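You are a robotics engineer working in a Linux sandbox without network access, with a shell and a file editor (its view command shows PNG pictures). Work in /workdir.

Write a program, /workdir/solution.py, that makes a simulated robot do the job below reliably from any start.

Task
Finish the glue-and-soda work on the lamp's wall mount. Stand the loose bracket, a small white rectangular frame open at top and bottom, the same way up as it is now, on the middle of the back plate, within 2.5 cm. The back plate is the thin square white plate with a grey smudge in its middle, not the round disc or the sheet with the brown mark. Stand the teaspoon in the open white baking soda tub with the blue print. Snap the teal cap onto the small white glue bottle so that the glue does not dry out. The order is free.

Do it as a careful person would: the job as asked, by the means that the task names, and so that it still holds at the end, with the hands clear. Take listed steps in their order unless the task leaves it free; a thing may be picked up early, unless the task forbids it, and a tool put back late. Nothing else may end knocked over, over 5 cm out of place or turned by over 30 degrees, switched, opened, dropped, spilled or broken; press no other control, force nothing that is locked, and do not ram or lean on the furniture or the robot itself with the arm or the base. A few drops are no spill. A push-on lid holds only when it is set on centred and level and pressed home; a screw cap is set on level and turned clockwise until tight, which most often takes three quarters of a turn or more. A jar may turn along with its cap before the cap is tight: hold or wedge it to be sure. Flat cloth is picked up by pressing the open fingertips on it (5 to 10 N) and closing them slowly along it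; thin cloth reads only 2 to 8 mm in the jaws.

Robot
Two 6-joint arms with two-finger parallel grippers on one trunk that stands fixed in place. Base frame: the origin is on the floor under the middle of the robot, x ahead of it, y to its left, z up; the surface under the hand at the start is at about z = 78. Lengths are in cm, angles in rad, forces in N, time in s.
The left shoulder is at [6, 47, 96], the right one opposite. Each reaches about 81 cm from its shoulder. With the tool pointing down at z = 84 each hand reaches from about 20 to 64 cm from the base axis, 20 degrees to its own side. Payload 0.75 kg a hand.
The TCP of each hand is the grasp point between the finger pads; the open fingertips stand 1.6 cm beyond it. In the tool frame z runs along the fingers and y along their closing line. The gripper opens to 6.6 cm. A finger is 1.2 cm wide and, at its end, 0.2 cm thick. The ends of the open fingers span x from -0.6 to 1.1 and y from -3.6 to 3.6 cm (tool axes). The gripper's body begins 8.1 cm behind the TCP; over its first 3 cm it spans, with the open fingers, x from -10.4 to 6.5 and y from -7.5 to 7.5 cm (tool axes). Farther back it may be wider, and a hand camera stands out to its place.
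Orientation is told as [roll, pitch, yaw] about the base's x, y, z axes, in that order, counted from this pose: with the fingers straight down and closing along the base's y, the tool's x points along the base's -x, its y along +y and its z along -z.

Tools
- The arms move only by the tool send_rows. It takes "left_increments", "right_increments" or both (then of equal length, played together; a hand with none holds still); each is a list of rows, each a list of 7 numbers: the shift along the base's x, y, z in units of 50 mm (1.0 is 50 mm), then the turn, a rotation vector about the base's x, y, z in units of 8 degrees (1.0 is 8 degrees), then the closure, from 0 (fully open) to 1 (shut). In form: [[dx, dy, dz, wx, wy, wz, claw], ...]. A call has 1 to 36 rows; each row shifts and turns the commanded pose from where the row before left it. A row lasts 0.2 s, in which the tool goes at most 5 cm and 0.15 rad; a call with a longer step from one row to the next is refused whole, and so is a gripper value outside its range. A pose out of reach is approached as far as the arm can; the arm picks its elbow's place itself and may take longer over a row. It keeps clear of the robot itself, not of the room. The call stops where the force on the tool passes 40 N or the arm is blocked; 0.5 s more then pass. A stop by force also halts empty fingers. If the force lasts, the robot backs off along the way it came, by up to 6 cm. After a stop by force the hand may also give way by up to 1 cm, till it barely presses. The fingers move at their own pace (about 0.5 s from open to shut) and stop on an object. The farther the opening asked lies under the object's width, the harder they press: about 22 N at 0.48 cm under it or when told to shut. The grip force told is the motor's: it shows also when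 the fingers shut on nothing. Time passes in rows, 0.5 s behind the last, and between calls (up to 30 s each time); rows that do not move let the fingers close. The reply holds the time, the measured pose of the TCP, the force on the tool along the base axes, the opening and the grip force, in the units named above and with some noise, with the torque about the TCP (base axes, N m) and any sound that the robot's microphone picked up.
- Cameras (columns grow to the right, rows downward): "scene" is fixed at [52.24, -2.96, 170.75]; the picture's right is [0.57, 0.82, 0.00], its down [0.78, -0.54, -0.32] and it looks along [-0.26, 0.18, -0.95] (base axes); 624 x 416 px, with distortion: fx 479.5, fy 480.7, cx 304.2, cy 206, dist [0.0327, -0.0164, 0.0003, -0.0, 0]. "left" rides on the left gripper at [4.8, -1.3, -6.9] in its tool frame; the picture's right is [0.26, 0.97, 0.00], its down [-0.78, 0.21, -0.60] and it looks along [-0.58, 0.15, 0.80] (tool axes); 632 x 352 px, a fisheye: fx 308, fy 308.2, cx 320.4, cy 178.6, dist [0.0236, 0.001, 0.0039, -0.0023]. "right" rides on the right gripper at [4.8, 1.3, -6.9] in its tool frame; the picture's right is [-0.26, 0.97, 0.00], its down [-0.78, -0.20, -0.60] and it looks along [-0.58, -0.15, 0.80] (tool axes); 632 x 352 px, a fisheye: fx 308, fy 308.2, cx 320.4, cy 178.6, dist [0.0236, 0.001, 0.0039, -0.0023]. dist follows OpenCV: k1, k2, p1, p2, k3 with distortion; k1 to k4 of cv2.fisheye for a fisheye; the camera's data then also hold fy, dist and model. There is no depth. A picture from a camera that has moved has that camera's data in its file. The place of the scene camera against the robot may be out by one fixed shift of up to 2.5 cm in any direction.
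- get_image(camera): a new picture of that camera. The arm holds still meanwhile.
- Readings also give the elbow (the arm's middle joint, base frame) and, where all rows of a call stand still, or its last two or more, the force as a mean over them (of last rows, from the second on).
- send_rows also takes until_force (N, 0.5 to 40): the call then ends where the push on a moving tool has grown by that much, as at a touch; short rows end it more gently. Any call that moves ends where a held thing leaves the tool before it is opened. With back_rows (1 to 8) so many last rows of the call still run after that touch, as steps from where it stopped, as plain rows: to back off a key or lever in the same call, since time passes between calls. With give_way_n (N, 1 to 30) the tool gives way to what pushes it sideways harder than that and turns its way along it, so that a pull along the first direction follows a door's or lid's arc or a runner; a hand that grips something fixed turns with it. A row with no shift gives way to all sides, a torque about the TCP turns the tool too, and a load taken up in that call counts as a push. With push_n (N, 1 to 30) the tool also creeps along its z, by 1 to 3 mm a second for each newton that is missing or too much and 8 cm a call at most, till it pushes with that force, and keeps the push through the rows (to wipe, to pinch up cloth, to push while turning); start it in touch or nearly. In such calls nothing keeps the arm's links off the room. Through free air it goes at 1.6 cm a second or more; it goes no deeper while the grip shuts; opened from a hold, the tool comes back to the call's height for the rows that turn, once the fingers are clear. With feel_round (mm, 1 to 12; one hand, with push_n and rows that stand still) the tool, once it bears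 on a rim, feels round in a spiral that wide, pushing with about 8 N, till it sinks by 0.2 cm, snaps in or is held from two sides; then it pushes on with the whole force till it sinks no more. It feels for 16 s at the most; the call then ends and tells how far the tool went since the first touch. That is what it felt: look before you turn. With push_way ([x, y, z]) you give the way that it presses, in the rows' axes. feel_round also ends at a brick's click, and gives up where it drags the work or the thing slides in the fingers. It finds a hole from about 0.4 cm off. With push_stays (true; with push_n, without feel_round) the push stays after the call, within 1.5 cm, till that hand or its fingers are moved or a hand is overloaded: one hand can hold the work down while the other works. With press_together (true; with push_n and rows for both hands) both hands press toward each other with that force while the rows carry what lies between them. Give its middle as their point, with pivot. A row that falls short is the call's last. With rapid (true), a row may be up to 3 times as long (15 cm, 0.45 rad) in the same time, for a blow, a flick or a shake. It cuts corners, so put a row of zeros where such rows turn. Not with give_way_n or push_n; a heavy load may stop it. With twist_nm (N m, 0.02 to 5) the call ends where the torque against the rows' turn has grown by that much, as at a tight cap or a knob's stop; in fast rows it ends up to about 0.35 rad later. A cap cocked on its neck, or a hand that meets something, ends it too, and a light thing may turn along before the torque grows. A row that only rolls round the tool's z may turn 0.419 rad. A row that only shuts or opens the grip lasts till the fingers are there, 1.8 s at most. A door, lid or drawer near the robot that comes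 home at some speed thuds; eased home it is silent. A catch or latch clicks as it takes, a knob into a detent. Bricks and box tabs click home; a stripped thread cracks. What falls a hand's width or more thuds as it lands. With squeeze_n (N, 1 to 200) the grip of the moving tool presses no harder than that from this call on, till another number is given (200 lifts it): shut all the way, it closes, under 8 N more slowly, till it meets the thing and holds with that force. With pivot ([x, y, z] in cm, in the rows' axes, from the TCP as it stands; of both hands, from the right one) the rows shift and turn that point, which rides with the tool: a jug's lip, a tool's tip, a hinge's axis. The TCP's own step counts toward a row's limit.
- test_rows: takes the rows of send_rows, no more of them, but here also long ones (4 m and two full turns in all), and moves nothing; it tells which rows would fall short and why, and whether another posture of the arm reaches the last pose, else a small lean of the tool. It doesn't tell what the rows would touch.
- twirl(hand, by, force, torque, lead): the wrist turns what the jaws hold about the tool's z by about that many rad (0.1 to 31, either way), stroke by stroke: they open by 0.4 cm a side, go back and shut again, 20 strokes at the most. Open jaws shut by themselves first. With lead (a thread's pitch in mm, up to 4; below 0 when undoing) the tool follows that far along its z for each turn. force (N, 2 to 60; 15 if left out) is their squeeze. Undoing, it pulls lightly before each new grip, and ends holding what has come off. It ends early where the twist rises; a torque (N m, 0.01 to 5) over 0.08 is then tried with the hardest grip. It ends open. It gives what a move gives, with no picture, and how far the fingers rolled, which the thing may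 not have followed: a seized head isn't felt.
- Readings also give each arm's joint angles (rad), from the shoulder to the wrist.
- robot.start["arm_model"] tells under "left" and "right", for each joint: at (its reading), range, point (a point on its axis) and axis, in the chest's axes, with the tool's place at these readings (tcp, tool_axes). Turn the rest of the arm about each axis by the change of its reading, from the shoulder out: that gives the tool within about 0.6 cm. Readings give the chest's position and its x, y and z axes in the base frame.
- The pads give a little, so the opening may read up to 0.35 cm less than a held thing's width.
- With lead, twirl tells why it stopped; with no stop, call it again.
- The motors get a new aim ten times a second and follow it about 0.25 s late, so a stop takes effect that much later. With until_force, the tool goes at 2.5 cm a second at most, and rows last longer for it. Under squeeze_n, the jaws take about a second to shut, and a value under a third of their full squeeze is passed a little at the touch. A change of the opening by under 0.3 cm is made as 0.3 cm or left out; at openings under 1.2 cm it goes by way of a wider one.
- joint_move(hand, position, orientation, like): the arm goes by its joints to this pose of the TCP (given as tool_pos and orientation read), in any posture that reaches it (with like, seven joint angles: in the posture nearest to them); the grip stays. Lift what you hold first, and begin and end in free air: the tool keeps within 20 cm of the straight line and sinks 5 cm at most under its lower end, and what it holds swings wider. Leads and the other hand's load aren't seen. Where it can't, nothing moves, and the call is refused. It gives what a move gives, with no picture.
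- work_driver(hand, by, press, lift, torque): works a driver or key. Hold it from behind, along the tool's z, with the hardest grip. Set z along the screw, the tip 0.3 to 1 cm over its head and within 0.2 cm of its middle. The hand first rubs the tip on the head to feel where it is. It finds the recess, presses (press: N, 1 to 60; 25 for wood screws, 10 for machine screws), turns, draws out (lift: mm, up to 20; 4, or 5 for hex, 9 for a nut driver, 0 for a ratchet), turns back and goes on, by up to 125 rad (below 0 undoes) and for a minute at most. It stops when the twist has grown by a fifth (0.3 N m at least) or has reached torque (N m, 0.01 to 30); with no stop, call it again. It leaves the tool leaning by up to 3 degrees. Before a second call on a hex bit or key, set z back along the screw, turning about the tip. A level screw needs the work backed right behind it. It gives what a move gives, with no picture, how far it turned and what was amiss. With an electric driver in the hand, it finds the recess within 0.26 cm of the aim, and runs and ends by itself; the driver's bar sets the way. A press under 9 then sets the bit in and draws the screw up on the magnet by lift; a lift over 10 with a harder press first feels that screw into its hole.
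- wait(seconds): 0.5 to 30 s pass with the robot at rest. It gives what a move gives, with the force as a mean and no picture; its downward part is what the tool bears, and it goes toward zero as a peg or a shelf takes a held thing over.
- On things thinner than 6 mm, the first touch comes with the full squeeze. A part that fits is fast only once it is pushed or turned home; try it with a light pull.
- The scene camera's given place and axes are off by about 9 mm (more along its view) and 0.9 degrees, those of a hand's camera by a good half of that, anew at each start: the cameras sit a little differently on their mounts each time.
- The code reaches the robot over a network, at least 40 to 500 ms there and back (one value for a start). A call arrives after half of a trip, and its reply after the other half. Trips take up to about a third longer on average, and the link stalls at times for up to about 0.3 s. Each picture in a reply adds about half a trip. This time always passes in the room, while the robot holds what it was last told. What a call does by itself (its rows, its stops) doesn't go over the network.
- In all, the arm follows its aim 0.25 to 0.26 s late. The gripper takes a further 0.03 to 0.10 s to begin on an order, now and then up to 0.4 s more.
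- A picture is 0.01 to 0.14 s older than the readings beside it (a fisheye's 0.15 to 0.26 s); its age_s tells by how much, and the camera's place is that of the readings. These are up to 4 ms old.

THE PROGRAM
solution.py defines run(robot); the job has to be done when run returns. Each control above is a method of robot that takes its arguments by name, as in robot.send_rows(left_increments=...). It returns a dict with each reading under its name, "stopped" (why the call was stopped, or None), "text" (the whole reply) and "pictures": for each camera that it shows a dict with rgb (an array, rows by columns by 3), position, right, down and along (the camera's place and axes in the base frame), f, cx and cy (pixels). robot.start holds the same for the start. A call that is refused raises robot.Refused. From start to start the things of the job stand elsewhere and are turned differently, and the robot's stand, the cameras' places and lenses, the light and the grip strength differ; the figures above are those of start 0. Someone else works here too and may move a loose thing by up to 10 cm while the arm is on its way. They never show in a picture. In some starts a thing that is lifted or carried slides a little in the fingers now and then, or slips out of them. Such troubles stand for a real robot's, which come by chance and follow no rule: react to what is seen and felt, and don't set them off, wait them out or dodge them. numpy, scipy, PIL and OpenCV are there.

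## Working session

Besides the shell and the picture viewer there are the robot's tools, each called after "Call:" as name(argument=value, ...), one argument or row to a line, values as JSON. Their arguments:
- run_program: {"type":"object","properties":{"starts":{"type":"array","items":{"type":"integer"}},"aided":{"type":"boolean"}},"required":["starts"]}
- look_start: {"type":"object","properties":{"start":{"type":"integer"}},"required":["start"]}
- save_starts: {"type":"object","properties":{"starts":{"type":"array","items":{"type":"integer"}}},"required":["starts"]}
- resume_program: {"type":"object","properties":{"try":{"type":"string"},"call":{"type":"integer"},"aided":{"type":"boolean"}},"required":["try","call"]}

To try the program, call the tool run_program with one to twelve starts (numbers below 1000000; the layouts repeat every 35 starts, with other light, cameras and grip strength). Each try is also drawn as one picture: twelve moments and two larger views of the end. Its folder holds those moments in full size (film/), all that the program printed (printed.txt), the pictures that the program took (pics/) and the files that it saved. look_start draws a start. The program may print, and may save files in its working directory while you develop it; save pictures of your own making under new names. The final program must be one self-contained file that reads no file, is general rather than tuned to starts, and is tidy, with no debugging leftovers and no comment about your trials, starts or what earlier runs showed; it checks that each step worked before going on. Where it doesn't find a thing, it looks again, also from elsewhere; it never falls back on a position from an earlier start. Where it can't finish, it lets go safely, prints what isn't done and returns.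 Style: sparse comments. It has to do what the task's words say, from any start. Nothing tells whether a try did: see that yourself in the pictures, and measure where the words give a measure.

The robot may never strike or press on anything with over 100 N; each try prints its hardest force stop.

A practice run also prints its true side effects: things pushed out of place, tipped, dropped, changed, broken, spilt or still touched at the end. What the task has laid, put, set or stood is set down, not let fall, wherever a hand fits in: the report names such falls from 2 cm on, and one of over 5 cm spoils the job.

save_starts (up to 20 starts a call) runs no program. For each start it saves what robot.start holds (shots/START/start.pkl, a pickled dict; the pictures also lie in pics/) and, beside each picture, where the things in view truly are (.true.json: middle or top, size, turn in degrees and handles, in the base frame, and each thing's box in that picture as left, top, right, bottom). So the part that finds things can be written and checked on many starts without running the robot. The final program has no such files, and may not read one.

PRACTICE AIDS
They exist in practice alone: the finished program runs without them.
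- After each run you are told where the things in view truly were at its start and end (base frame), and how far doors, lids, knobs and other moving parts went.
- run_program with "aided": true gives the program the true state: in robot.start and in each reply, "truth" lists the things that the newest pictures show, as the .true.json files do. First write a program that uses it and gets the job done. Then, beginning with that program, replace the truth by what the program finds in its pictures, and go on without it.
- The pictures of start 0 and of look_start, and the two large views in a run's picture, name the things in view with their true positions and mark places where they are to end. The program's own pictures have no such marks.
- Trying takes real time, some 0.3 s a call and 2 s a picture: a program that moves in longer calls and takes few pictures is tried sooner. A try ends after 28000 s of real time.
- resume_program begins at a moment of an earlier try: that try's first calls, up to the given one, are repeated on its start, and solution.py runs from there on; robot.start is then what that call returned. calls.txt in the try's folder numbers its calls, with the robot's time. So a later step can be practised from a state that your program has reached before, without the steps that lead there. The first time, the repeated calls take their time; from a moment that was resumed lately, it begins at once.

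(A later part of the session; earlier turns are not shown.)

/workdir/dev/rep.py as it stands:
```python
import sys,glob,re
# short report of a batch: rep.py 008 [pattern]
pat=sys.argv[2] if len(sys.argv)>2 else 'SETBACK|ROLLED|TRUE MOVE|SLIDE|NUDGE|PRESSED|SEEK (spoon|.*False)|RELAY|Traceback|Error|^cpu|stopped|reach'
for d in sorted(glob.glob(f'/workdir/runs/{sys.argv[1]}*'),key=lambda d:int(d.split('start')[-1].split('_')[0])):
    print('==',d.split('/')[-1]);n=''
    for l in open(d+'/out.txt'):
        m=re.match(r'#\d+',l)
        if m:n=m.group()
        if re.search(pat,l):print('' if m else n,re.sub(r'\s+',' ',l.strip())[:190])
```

Call:
run_program(
  starts=[245,247,248,252,255,257,260,263,265,269,273,277],
  aided=true,
)

```text
start 245: the program ran to its end; ended at 318 s after 161 calls; force stops 0; side effects: none; picture: runs/031_start245/film.png
truly, at the start (base frame, cm): bracket box middle [33.5, 30.5, 80.0], turned -90.0 degrees; back plate middle [45.2, 28.6, 78.1], turned -15.0 degrees; teaspoon middle [34.2, -18.7, 78.7], turned 5.0 degrees; soda tub middle [48.6, 7.1, 81.5], turned 48.0 degrees; instant glue bottle middle [34.8, 4.8, 82.3], turned -157.0 degrees; pipe lamp body middle [60.8, 26.0, 83.6], turned -114.0 degrees; glue cap middle [33.0, 10.0, 79.4], turned -90.0 degrees; marked pipe middle [57.0, 53.0, 84.8], turned -90.0 degrees; pipe cradle middle [57.0, 53.0, 79.8], turned -90.0 degrees; small powder cup middle [62.3, 12.8, 79.6], turned -90.0 degrees
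truly, at the end (base frame, cm): bracket box middle [45.3, 28.7, 80.2], turned 180.0 degrees; back plate middle [45.2, 28.6, 78.1], turned -15.0 degrees; teaspoon middle [49.5, 9.9, 83.9], turned -107.0 degrees; soda tub middle [48.6, 7.2, 81.5], turned 48.0 degrees; instant glue bottle middle [34.9, 4.8, 82.3], turned -157.0 degrees; marked pipe middle [57.0, 53.0, 84.8], turned -90.0 degrees; pipe cradle middle [57.0, 53.0, 79.8], turned -90.0 degrees; drawing compass middle [58.1, -63.5, 78.6], turned 0.0 degrees; pencil middle [58.6, -58.5, 78.4], turned 4.0 degrees; top disc middle [55.0, 70.0, 78.1], turned -90.0 degrees; compass leg middle [59.6, -65.9, 78.6], turned to 12.0 degrees (shut 0.0, open 75.0); paper sheet middle [60.5, -40.0, 78.0], its own corners [[49.7, -25.3, 78.0], [50.2, -55.0, 78.0], [71.2, -54.7, 78.0], [70.7, -25.0, 78.0]], 100% lying open
truly, parts that move: compass leg turns from 0 (shut) to 75 (open) degrees: 12 at the start, 12 to 12 on the way, 12 at the end; test lamp switch turns from -12 (shut) to 12 (open) degrees: -12 at the start, -12 to -12 on the way, -12 at the end
done: stand the bracket on the back plate
done: snap the cap onto the glue bottle
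done: stand the teaspoon in the soda tub

start 247: the program ran to its end; ended at 383 s after 193 calls; force stops 0; side effects: none; picture: runs/031_start247/film.png
truly, at the start (base frame, cm): bracket box middle [38.3, 34.7, 80.0], turned -90.0 degrees; back plate middle [44.0, 18.9, 78.1], turned -16.0 degrees; teaspoon middle [45.7, -19.6, 78.7], turned -88.0 degrees; soda tub middle [49.1, -2.6, 81.5], turned 94.0 degrees; instant glue bottle middle [35.5, 0.2, 82.3], turned 141.0 degrees; glue cap middle [33.0, 10.0, 79.4], turned -90.0 degrees; pipe lamp body middle [60.8, 26.0, 83.6], turned -114.0 degrees
truly, at the end (base frame, cm): bracket box middle [44.1, 18.8, 80.2], turned -137.0 degrees; back plate middle [44.0, 18.9, 78.1], turned -17.0 degrees; teaspoon middle [49.7, 0.1, 83.7], turned -106.0 degrees; soda tub middle [49.1, -2.6, 81.5], turned 94.0 degrees; instant glue bottle middle [35.5, 0.1, 82.3], turned 141.0 degrees; marked pipe middle [57.0, 53.0, 84.8], turned -90.0 degrees; pipe cradle middle [57.0, 53.0, 79.8], turned -90.0 degrees; drawing compass middle [58.2, -63.5, 78.6], turned 0.0 degrees; pencil middle [58.7, -58.5, 78.4], turned 4.0 degrees; top disc middle [55.0, 70.0, 78.1], turned -90.0 degrees; compass leg middle [59.6, -65.9, 78.6], turned to 12.0 degrees (shut 0.0, open 75.0); paper sheet middle [60.5, -40.0, 78.0], its own corners [[49.7, -25.3, 78.0], [50.3, -55.0, 78.0], [71.3, -54.7, 78.0], [70.7, -25.0, 78.0]], 100% lying open
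truly, parts that move: compass leg turns from 0 (shut) to 75 (open) degrees: 12 at the start, 12 to 12 on the way, 12 at the end; test lamp switch turns from -12 (shut) to 12 (open) degrees: -12 at the start, -12 to -12 on the way, -12 at the end; kitchen scale tare button slides from 0 (shut) to 2 (open) mm: -0 at the start, -0 to -0 on the way, -0 at the end
stand the bracket on the back plate: the bracket is not where it was expected
done: stand the bracket on the back plate
done: snap the cap onto the glue bottle
done: stand the teaspoon in the soda tub

start 248: the program ran to its end; ended at 431 s after 233 calls; force stops 0; side effects: none; picture: runs/031_start248/film.png
truly, at the start (base frame, cm): bracket box middle [33.3, 10.7, 80.0], turned -90.0 degrees; back plate middle [45.7, 26.9, 78.1], turned -162.0 degrees; teaspoon middle [29.3, -26.6, 78.7], turned -118.0 degrees; soda tub middle [53.5, -6.7, 81.5], turned 91.0 degrees; instant glue bottle middle [28.7, -3.5, 82.3], turned -11.0 degrees; glue cap middle [33.0, 5.0, 79.4], turned -90.0 degrees
truly, at the end (base frame, cm): bracket box middle [45.7, 26.8, 80.2], turned -57.0 degrees; back plate middle [45.7, 26.9, 78.1], turned -162.0 degrees; teaspoon middle [55.0, -4.2, 83.8], turned -119.0 degrees; soda tub middle [53.5, -6.7, 81.5], turned 91.0 degrees; instant glue bottle middle [28.7, -3.5, 82.3], turned -11.0 degrees; marked pipe middle [57.0, 48.0, 84.8], turned -90.0 degrees; pipe cradle middle [57.0, 48.0, 79.8], turned -90.0 degrees; top disc middle [55.0, 65.0, 78.1], turned -90.0 degrees; pencil middle [58.6, -63.5, 78.4], turned 4.0 degrees; drawing compass middle [58.1, -68.5, 78.6], turned 0.0 degrees; paper sheet middle [60.5, -45.0, 78.0], its own corners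 [[49.7, -30.3, 78.0], [50.2, -60.0, 78.0], [71.2, -59.7, 78.0], [70.7, -30.0, 78.0]], 100% lying open; compass leg middle [59.6, -70.9, 78.6], turned to 12.0 degrees (shut 0.0, open 75.0)
truly, parts that move: compass leg turns from 0 (shut) to 75 (open) degrees: 12 at the start, 12 to 12 on the way, 12 at the end; test lamp switch turns from -12 (shut) to 12 (open) degrees: -12 at the start, -12 to -12 on the way, -12 at the end
stand the teaspoon in the soda tub: the spoon slipped out of the fingers
stand the teaspoon in the soda tub: the spoon is not where it was expected
stand the teaspoon in the soda tub: the spoon slipped out of the fingers
done: stand the bracket on the back plate
done: snap the cap onto the glue bottle
done: stand the teaspoon in the soda tub

start 252: the program ran to its end; ended at 325 s after 178 calls; force stops 0; side effects: none; picture: runs/031_start252/film.png
truly, at the start (base frame, cm): bracket box middle [45.2, 15.6, 80.0], turned -90.0 degrees; back plate middle [50.2, 25.2, 78.1], turned 25.0 degrees; teaspoon middle [37.5, -25.4, 78.7], turned -74.0 degrees; soda tub middle [52.7, -0.9, 81.5], turned 169.0 degrees; instant glue bottle middle [44.0, -11.2, 82.3], turned -163.0 degrees; glue cap middle [38.0, 10.0, 79.4], turned -90.0 degrees; pipe lamp body middle [65.8, 26.0, 83.6], turned -114.0 degrees
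truly, at the end (base frame, cm): bracket box middle [50.2, 25.2, 80.2], turned -140.0 degrees; back plate middle [50.2, 25.2, 78.1], turned 25.0 degrees; teaspoon middle [52.9, 2.2, 83.9], turned -93.0 degrees; soda tub middle [52.7, -0.8, 81.5], turned 169.0 degrees; instant glue bottle middle [44.1, -11.4, 82.3], turned -164.0 degrees; drawing compass middle [63.2, -63.5, 78.6], turned 0.0 degrees; pencil middle [63.7, -58.5, 78.4], turned 4.0 degrees
truly, parts that move: kitchen scale tare button slides from 0 (shut) to 2 (open) mm: -0 at the start, -0 to -0 on the way, -0 at the end
done: stand the bracket on the back plate
done: snap the cap onto the glue bottle
done: stand the teaspoon in the soda tub

start 255: the program ran to its end; ended at 366 s after 193 calls; force stops 0; side effects: none; picture: runs/031_start255/film.png
truly, at the start (base frame, cm): bracket box middle [42.5, 11.7, 80.0], turned -90.0 degrees; back plate middle [45.6, 21.6, 78.1], turned 36.0 degrees; teaspoon middle [52.0, -16.7, 78.7], turned 163.0 degrees; soda tub middle [49.3, 1.9, 81.5], turned -175.0 degrees; instant glue bottle middle [29.2, 0.6, 82.3], turned -143.0 degrees; glue cap middle [33.0, 10.0, 79.4], turned -90.0 degrees; pipe lamp body middle [60.8, 26.0, 83.6], turned -114.0 degrees
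truly, at the end (base frame, cm): bracket box middle [45.6, 21.4, 80.2], turned -84.0 degrees; back plate middle [45.6, 21.6, 78.1], turned 36.0 degrees; teaspoon middle [52.0, 2.8, 83.8], turned -160.0 degrees; soda tub middle [49.3, 1.9, 81.5], turned -175.0 degrees; instant glue bottle middle [29.3, 0.6, 82.3], turned -143.0 degrees; marked pipe middle [57.0, 53.0, 84.8], turned -90.0 degrees; pipe cradle middle [57.0, 53.0, 79.8], turned -90.0 degrees; drawing compass middle [58.1, -63.5, 78.6], turned 0.0 degrees; pencil middle [58.6, -58.5, 78.4], turned 4.0 degrees; compass leg middle [59.6, -65.9, 78.6], turned to 12.0 degrees (shut 0.0, open 75.0); paper sheet middle [60.5, -40.0, 78.0], its own corners [[49.7, -25.3, 78.0], [50.2, -55.0, 78.0], [71.2, -54.7, 78.0], [70.7, -25.0, 78.0]], 100% lying open
truly, parts that move: compass leg turns from 0 (shut) to 75 (open) degrees: 12 at the start, 12 to 12 on the way, 12 at the end; kitchen scale tare button slides from 0 (shut) to 2 (open) mm: -0 at the start, -0 to -0 on the way, -0 at the end
stand the teaspoon in the soda tub: the spoon has to be taken anew
done: stand the bracket on the back plate
done: snap the cap onto the glue bottle
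done: stand the teaspoon in the soda tub

start 257: the program ran to its end; ended at 417 s after 190 calls; force stops 0; side effects: none; picture: runs/031_start257/film.png
truly, at the start (base frame, cm): bracket box middle [39.1, 11.1, 80.0], turned -90.0 degrees; back plate middle [39.1, 22.6, 78.1], turned 58.0 degrees; teaspoon middle [32.8, -18.1, 78.7], turned -30.0 degrees; soda tub middle [56.2, -5.7, 81.5], turned 67.0 degrees; instant glue bottle middle [42.6, 0.6, 82.3], turned -139.0 degrees; glue cap middle [33.0, 5.0, 79.4], turned -90.0 degrees; pipe lamp body middle [60.8, 21.0, 83.6], turned -114.0 degrees; marked pipe middle [57.0, 48.0, 84.8], turned -90.0 degrees; small powder cup middle [62.3, 7.8, 79.6], turned -90.0 degrees; pipe cradle middle [57.0, 48.0, 79.8], turned -90.0 degrees
truly, at the end (base frame, cm): bracket box middle [39.1, 22.6, 80.2], turned -106.0 degrees; back plate middle [39.1, 22.6, 78.1], turned 58.0 degrees; teaspoon middle [57.4, -3.8, 83.5], turned -115.0 degrees; soda tub middle [56.2, -5.7, 81.5], turned 67.0 degrees; instant glue bottle middle [42.6, 0.6, 82.3], turned -139.0 degrees; marked pipe middle [57.0, 48.0, 84.8], turned -90.0 degrees; pipe cradle middle [57.0, 48.0, 79.8], turned -90.0 degrees; top disc middle [55.0, 65.0, 78.1], turned -90.0 degrees; pencil middle [58.6, -63.5, 78.4], turned 4.0 degrees; drawing compass middle [58.1, -68.5, 78.6], turned 0.0 degrees; paper sheet middle [60.5, -45.0, 78.0], its own corners [[49.7, -30.3, 78.0], [50.2, -60.0, 78.0], [71.2, -59.7, 78.0], [70.7, -30.0, 78.0]], 100% lying open
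truly, parts that move: compass leg turns from 0 (shut) to 75 (open) degrees: 12 at the start, 12 to 12 on the way, 12 at the end
stand the teaspoon in the soda tub: the spoon is not where it was expected
done: stand the bracket on the back plate
done: snap the cap onto the glue bottle
done: stand the teaspoon in the soda tub

start 260: the program ran to its end; ended at 283 s after 164 calls; force stops 0; side effects: none; picture: runs/031_start260/film.png
truly, at the start (base frame, cm): bracket box middle [39.2, 3.8, 80.0], turned -90.0 degrees; back plate middle [37.9, 17.7, 78.1], turned 27.0 degrees; teaspoon middle [39.2, -26.8, 78.7], turned -1.0 degrees; soda tub middle [60.9, -6.5, 81.5], turned -115.0 degrees; instant glue bottle middle [27.2, -13.9, 82.3], turned -72.0 degrees; glue cap middle [33.0, 5.0, 79.4], turned -90.0 degrees; pipe lamp body middle [60.8, 21.0, 83.6], turned -114.0 degrees; small powder cup middle [62.3, 7.8, 79.6], turned -90.0 degrees
truly, at the end (base frame, cm): bracket box middle [38.0, 17.7, 80.2], turned -123.0 degrees; back plate middle [37.9, 17.7, 78.1], turned 27.0 degrees; teaspoon middle [62.2, -4.0, 83.7], turned -119.0 degrees; soda tub middle [60.9, -6.4, 81.5], turned -115.0 degrees; instant glue bottle middle [27.1, -13.8, 82.3], turned -72.0 degrees; marked pipe middle [57.0, 48.0, 84.8], turned -90.0 degrees; pipe cradle middle [57.0, 48.0, 79.8], turned -90.0 degrees; top disc middle [55.0, 65.0, 78.1], turned -90.0 degrees; pencil middle [58.7, -63.5, 78.4], turned 4.0 degrees; drawing compass middle [58.2, -68.5, 78.6], turned 0.0 degrees; paper sheet middle [60.5, -45.0, 78.0], its own corners [[49.7, -30.3, 78.0], [50.3, -60.0, 78.0], [71.3, -59.7, 78.0], [70.7, -30.0, 78.0]], 100% lying open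; glue cap middle [27.1, -13.8, 86.0], turned -94.0 degrees; compass leg middle [59.6, -70.9, 78.6], turned to 12.0 degrees (shut 0.0, open 75.0)
truly, parts that move: compass leg turns from 0 (shut) to 75 (open) degrees: 12 at the start, 12 to 12 on the way, 12 at the end; kitchen scale tare button slides from 0 (shut) to 2 (open) mm: -0 at the start, -0 to -0 on the way, -0 at the end
done: stand the bracket on the back plate
done: snap the cap onto the glue bottle
done: stand the teaspoon in the soda tub

start 263: the program ran to its end; ended at 303 s after 164 calls; force stops 0; side effects: none; picture: runs/031_start263/film.png
truly, at the start (base frame, cm): bracket box middle [27.9, 12.8, 80.0], turned -90.0 degrees; back plate middle [45.8, 24.0, 78.1], turned 8.0 degrees; teaspoon middle [38.4, -33.8, 78.7], turned -134.0 degrees; soda tub middle [57.3, -9.8, 81.5], turned 88.0 degrees; instant glue bottle middle [26.8, -16.0, 82.3], turned 13.0 degrees; glue cap middle [33.0, 5.0, 79.4], turned -90.0 degrees; pipe lamp body middle [60.8, 21.0, 83.6], turned -114.0 degrees; small powder cup middle [62.3, 7.8, 79.6], turned -90.0 degrees
truly, at the end (base frame, cm): bracket box middle [45.9, 24.1, 80.2], turned -37.0 degrees; back plate middle [45.8, 24.0, 78.1], turned 8.0 degrees; teaspoon middle [59.2, -7.4, 83.9], turned -119.0 degrees; soda tub middle [57.3, -9.8, 81.5], turned 88.0 degrees; instant glue bottle middle [26.8, -16.0, 82.3], turned 13.0 degrees; marked pipe middle [57.0, 48.0, 84.8], turned -90.0 degrees; pipe cradle middle [57.0, 48.0, 79.8], turned -90.0 degrees; top disc middle [55.0, 65.0, 78.1], turned -90.0 degrees; pencil middle [58.7, -63.5, 78.4], turned 4.0 degrees; drawing compass middle [58.2, -68.5, 78.6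], turned 0.0 degrees; glue cap middle [26.8, -16.0, 86.0], turned -130.0 degrees; paper sheet middle [60.5, -45.0, 78.0], its own corners [[49.7, -30.3, 78.0], [50.3, -60.0, 78.0], [71.3, -59.7, 78.0], [70.7, -30.0, 78.0]], 100% lying open; compass leg middle [59.6, -70.9, 78.6], turned to 12.0 degrees (shut 0.0, open 75.0)
truly, parts that move: compass leg turns from 0 (shut) to 75 (open) degrees: 12 at the start, 12 to 12 on the way, 12 at the end; test lamp switch turns from -12 (shut) to 12 (open) degrees: -12 at the start, -12 to -12 on the way, -12 at the end; kitchen scale tare button slides from 0 (shut) to 2 (open) mm: -0 at the start, -0 to -0 on the way, -0 at the end
done: stand the bracket on the back plate
done: snap the cap onto the glue bottle
done: stand the teaspoon in the soda tub

start 265: the program ran to its end; ended at 281 s after 166 calls; force stops 0; side effects: none; picture: runs/031_start265/film.png
truly, at the start (base frame, cm): bracket box middle [43.8, 18.7, 80.0], turned -90.0 degrees; back plate middle [38.4, 28.8, 78.1], turned -149.0 degrees; teaspoon middle [39.8, -16.6, 78.7], turned 1.0 degrees; soda tub middle [57.4, -9.0, 81.5], turned 142.0 degrees; instant glue bottle middle [26.1, 0.9, 82.3], turned -50.0 degrees; glue cap middle [33.0, 5.0, 79.4], turned -90.0 degrees; pipe lamp body middle [60.8, 21.0, 83.6], turned -114.0 degrees
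truly, at the end (base frame, cm): bracket box middle [38.3, 28.8, 80.2], turned -89.0 degrees; back plate middle [38.4, 28.8, 78.1], turned -149.0 degrees; teaspoon middle [59.0, -6.4, 83.9], turned -121.0 degrees; soda tub middle [57.4, -9.0, 81.5], turned 142.0 degrees; instant glue bottle middle [26.1, 1.0, 82.3], turned -50.0 degrees; marked pipe middle [57.0, 48.0, 84.8], turned -90.0 degrees; pipe cradle middle [57.0, 48.0, 79.8], turned -90.0 degrees; top disc middle [55.0, 65.0, 78.1], turned -90.0 degrees; pencil middle [58.7, -63.5, 78.4], turned 4.0 degrees; drawing compass middle [58.2, -68.5, 78.6], turned 0.0 degrees; paper sheet middle [60.5, -45.0, 78.0], its own corners [[49.7, -30.3, 78.0], [50.3, -60.0, 78.0], [71.3, -59.7, 78.0], [70.7, -30.0, 78.0]], 100% lying open; compass leg middle [59.6, -70.9, 78.6], turned to 12.0 degrees (shut 0.0, open 75.0)
truly, parts that move: compass leg turns from 0 (shut) to 75 (open) degrees: 12 at the start, 12 to 12 on the way, 12 at the end; kitchen scale tare button slides from 0 (shut) to 2 (open) mm: -0 at the start, -0 to -0 on the way, -0 at the end
done: stand the bracket on the back plate
done: snap the cap onto the glue bottle
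done: stand the teaspoon in the soda tub

start 269: the program ran to its end; ended at 367 s after 173 calls; force stops 0; side effects: none; picture: runs/031_start269/film.png
truly, at the start (base frame, cm): bracket box middle [33.1, 19.6, 80.0], turned -90.0 degrees; back plate middle [45.6, 14.4, 78.1], turned 26.0 degrees; teaspoon middle [37.2, -22.4, 78.7], turned 8.0 degrees; soda tub middle [48.8, -12.7, 81.5], turned -110.0 degrees; instant glue bottle middle [28.1, -14.5, 82.3], turned -63.0 degrees; glue cap middle [33.0, 0.0, 79.4], turned -90.0 degrees; pipe lamp body middle [60.8, 16.0, 83.6], turned -114.0 degrees
truly, at the end (base frame, cm): bracket box middle [45.5, 14.3, 80.2], turned -124.0 degrees; back plate middle [45.6, 14.4, 78.1], turned 26.0 degrees; teaspoon middle [48.3, -9.7, 83.9], turned -86.0 degrees; soda tub middle [48.8, -12.7, 81.5], turned -110.0 degrees; instant glue bottle middle [28.2, -14.5, 82.3], turned -63.0 degrees; marked pipe middle [57.0, 43.0, 84.8], turned -90.0 degrees; top disc middle [55.0, 60.0, 78.1], turned -90.0 degrees; pipe cradle middle [57.0, 43.0, 79.8], turned -90.0 degrees; paper sheet middle [60.5, -50.0, 78.0], its own corners [[49.7, -35.3, 78.0], [50.3, -65.0, 78.0], [71.3, -64.7, 78.0], [70.7, -35.0, 78.0]], 100% lying open; glue cap middle [28.2, -14.5, 86.0], turned -75.0 degrees; pencil middle [58.7, -68.5, 78.4], turned 4.0 degrees; drawing compass middle [58.2, -73.5, 78.6], turned 0.0 degrees
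done: stand the bracket on the back plate
done: snap the cap onto the glue bottle
done: stand the teaspoon in the soda tub

start 273: the program ran to its end; ended at 453 s after 209 calls; force stops 0; side effects: none; picture: runs/031_start273/film.png
truly, at the start (base frame, cm): bracket box middle [33.4, 23.0, 80.0], turned -90.0 degrees; back plate middle [46.7, 7.1, 78.1], turned 164.0 degrees; teaspoon middle [51.9, -18.6, 78.7], turned -171.0 degrees; soda tub middle [49.8, -10.1, 81.5], turned -93.0 degrees; instant glue bottle middle [28.1, -14.9, 82.3], turned -53.0 degrees; glue cap middle [33.0, 5.0, 79.4], turned -90.0 degrees; pipe lamp body middle [60.8, 21.0, 83.6], turned -114.0 degrees; small powder cup middle [62.3, 7.8, 79.6], turned -90.0 degrees
truly, at the end (base frame, cm): bracket box middle [46.8, 6.7, 80.2], turned 14.0 degrees; back plate middle [46.7, 7.1, 78.1], turned 164.0 degrees; teaspoon middle [51.5, -11.6, 83.3], turned 155.0 degrees; soda tub middle [50.0, -10.5, 81.5], turned -96.0 degrees; instant glue bottle middle [28.1, -14.9, 82.3], turned -53.0 degrees; pencil middle [58.6, -63.5, 78.4], turned 4.0 degrees; drawing compass middle [58.1, -68.5, 78.6], turned 0.0 degrees; glue cap middle [28.1, -14.9, 86.0], turned -107.0 degrees; paper sheet middle [60.5, -45.0, 78.0], its own corners [[49.7, -30.3, 78.0], [50.2, -60.0, 78.0], [71.2, -59.7, 78.0], [70.7, -30.0, 78.0]], 100% lying open
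truly, parts that move: compass leg turns from 0 (shut) to 75 (open) degrees: 12 at the start, 12 to 12 on the way, 12 at the end; kitchen scale tare button slides from 0 (shut) to 2 (open) mm: -0 at the start, -0 to -0 on the way, -0 at the end
stand the bracket on the back plate: the bracket is not where it was expected
stand the teaspoon in the soda tub: the spoon slipped out of the fingers
done: stand the bracket on the back plate
done: snap the cap onto the glue bottle
done: stand the teaspoon in the soda tub

start 277: the program ran to its end; ended at 365 s after 183 calls; force stops 0; side effects: none; picture: runs/031_start277/film.png
truly, at the start (base frame, cm): bracket box middle [31.7, 6.8, 80.0], turned -90.0 degrees; back plate middle [48.2, 27.9, 78.1], turned 109.0 degrees; teaspoon middle [48.8, -12.9, 78.7], turned 128.0 degrees; soda tub middle [53.1, 1.3, 81.5], turned -67.0 degrees; instant glue bottle middle [42.9, -3.6, 82.3], turned -16.0 degrees; glue cap middle [38.0, 5.0, 79.4], turned -90.0 degrees; pipe lamp body middle [65.8, 21.0, 83.6], turned -114.0 degrees; small powder cup middle [67.3, 7.8, 79.6], turned -90.0 degrees
truly, at the end (base frame, cm): bracket box middle [48.1, 27.9, 80.2], turned -101.0 degrees; back plate middle [48.2, 27.9, 78.1], turned 109.0 degrees; teaspoon middle [53.5, 4.1, 83.8], turned -101.0 degrees; soda tub middle [53.1, 1.4, 81.5], turned -67.0 degrees; instant glue bottle middle [42.9, -3.6, 82.3], turned -17.0 degrees; marked pipe middle [62.0, 48.0, 84.8], turned -90.0 degrees; top disc middle [60.0, 65.0, 78.1], turned -90.0 degrees
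truly, parts that move: kitchen scale tare button slides from 0 (shut) to 2 (open) mm: -0 at the start, -0 to -0 on the way, -0 at the end
stand the bracket on the back plate: the bracket is not where it was expected
done: stand the bracket on the back plate
done: snap the cap onto the glue bottle
done: stand the teaspoon in the soda tub
```

```bash
cd /workdir; python3 dev/rep.py 031 'SETBACK|ROLLED|TRUE MOVE|PRESSED|SEEK .*False|RELAY|Traceback|Error|stopped' | cut -c1-150
```

```text
== 031_start245
#88 PRESSED True steps 4 F [ 4 6 12 14 3] off [ 0.1 -0. -0.1]
== 031_start247
#20 TRUE MOVE bracket ([38.3, 34.7, 80.0], 0) -> [47.6, 33.1, 80.0] 0 hand [38.09 34.57 85.96]
#20 SETBACK #20 the bracket is not where it was expected
#120 PRESSED True steps 8 F [ 6 7 12 13 10 16 18 16 12] off [ 0.19 -0.2 0.01]
== 031_start248
#95 PRESSED True steps 8 F [ 6 5 10 9 11 10 16 17 7] off [ 0. -0.18 -0.04]
#131 SETBACK #132 the spoon slipped out of the fingers
#148 TRUE MOVE spoon ([30.4, -24.7, 78.7], 5) -> [33.3, -32.5, 78.7] 18 hand [ 31.95 -21.83 83.52]
#148 SETBACK #148 the spoon is not where it was expected
#170 SETBACK #171 the spoon slipped out of the fingers
#175 TRUE MOVE spoon ([33.3, -32.5, 78.7], 18) -> [33.7, -32.2, 78.7] 13 hand
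== 031_start252
#113 PRESSED True steps 13 F [ 5 5 8 6 8 9 12 13 12 16 18 19 15 7] off [ 0.13 -0.06 -0.14]
== 031_start255
#89 PRESSED True steps 5 F [ 5 7 13 14 12 9] off [ 0.15 -0.13 0. ]
#111 RELAY spoon [ 45. -12. 78.] 180 3.9
#125 RELAY spoon [ 45. -12. 78.] 180 3.9
#134 SETBACK #134 the spoon has to be taken anew
== 031_start257
#112 PRESSED True steps 8 F [ 6 3 7 8 12 11 13 21 9] off [ 0.1 -0.1 -0.06]
#131 TRUE MOVE spoon ([32.8, -18.1, 78.7], 0) -> [31.4, -23.7, 78.7] 18 hand [ 30.99 -16.83 84.78]
#131 SETBACK #131 the spoon is not where it was expected
== 031_start260
#98 PRESSED True steps 6 F [ 8 6 11 17 17 22 9] off [0.14 0.15 0.04]
== 031_start263
#98 PRESSED True steps 6 F [ 5 8 13 19 19 23 5] off [ 0.11 0.01 -0.09]
== 031_start265
#93 PRESSED True steps 8 F [ 1 5 12 12 14 21 19 21 4] off [0.06 0.01 0.02]
== 031_start269
#107 PRESSED True steps 6 F [ 7 6 10 15 20 18 6] off [ 0.1 -0.01 -0.06]
== 031_start273
#20 TRUE MOVE bracket ([33.4, 23.0, 80.0], 0) -> [27.7, 23.0, 80.0] 0 hand [31.5 22.81 85.81]
#20 SETBACK #20 the bracket is not where it was expected
#109 PRESSED True steps 4 F [ 6 6 10 15 8] off [ 0.14 0.14 -0.06]
#137 SETBACK #138 the spoon slipped out of the fingers
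#147 SEEK spoon False 2 0.12 [48.59 -7.91 83.8 ] [54.0, -18.4, 78.7]
#149 SEEK spoon False 3 0.19 [47.68 -9.98 83.42] [54.0, -18.4, 78.7]
#151 SEEK spoon False 3 0.19 [47.7 -9.96 83.42] [54.0, -18.4, 78.7]
#195 TRUE MOVE tub ([49.8, -10.1, 81.5], 0) -> [50.0, -10.5, 81.5] 0 hand [ 40.68 -10.68 101.74]
== 031_start277
#20 TRUE MOVE bracket ([31.7, 6.8, 80.0], 0) -> [35.6, 10.3, 80.0] 0 hand [33.5 6.55 86.75]
#20 SETBACK #20 the bracket is not where it was expected
#110 PRESSED True steps 13 F [ 1 4 11 9 10 12 10 14 19 19 16 17 24 5] off [ 0.16 -0.15 -0.19]
```

```bash
cd /workdir; cp dev/clean.py solution.py; cp solution.py dev/final_a.py; python3 -m pyflakes solution.py 2>&1 | head; awk 'length>120' solution.py; wc -l solution.py; grep -nE "truth|open\(|pickle|import |print\(" solution.py; grep -n "#" solution.py | cut -c1-170
```

```text
python3.13: No module named pyflakes
1395 solution.py
6:import cv2
7:import numpy as np
8:from scipy.spatial import cKDTree
9:from scipy.spatial.transform import Rotation
1374:            print(f'{job.task}: {trouble}')
1395:        print('done:' if job.thing.placed else 'NOT DONE:', job.task)
15:PAD, TIP = 0.38, 1.5  # the middle of the finger pads along the tool's x, and the fingertips along its z
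18:# Geometry
108:# Shapes. An outline runs anticlockwise as seen from the eye, the hull bounds a thing, the cloud covers its surface
109:# and the core shows its colour. A tint is how the tones of a picture change on leaving a thing of that colour.
115:    round, rests = False, [np.eye(4)]  # the ways it can rest on the table, the usual one first
242:# Pictures
346:                share = weight / (weight.sum() + 0.5 ** -2)  # blur may swell or shrink the whole outline a little
449:# The robot
501:    SLACK = np.array([0.003, 0.017, 0.005, 0.004, 0.004, 0.003])  # how far friction lets each joint trail
558:        cost += 2 * ramp(joints[..., 2], 1, 0.55) ** 2  # in a stretched arm, friction reads as a large force
641:# What is where
643:GOOD = 0.3  # merit of a fit that counts as a sighting
644:AREA = (21, 69, -46, 50)  # the part of the table that is searched: x from, to, y from, to
645:PLATFORM = (19, 85)  # front and top of the robot's own stand
646:SPACE = grid(np.arange(28, 78, 1.5), np.arange(-45, 60, 1.5), TABLE + np.arange(1, 12, 2.5))  # where clutter may be
654:        self.last, self.mistakes = None, []  # where a hand last saw or left it, and where it was wrongly supposed
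803:            if not self.viewer and thing.strayed(place) > 4:  # what lay there from the start is something else
978:# The jobs
998:        low = ramp(spot[2] - TABLE, 0.85, 0.25)  # a low spot needs the fingertips right on the table
```

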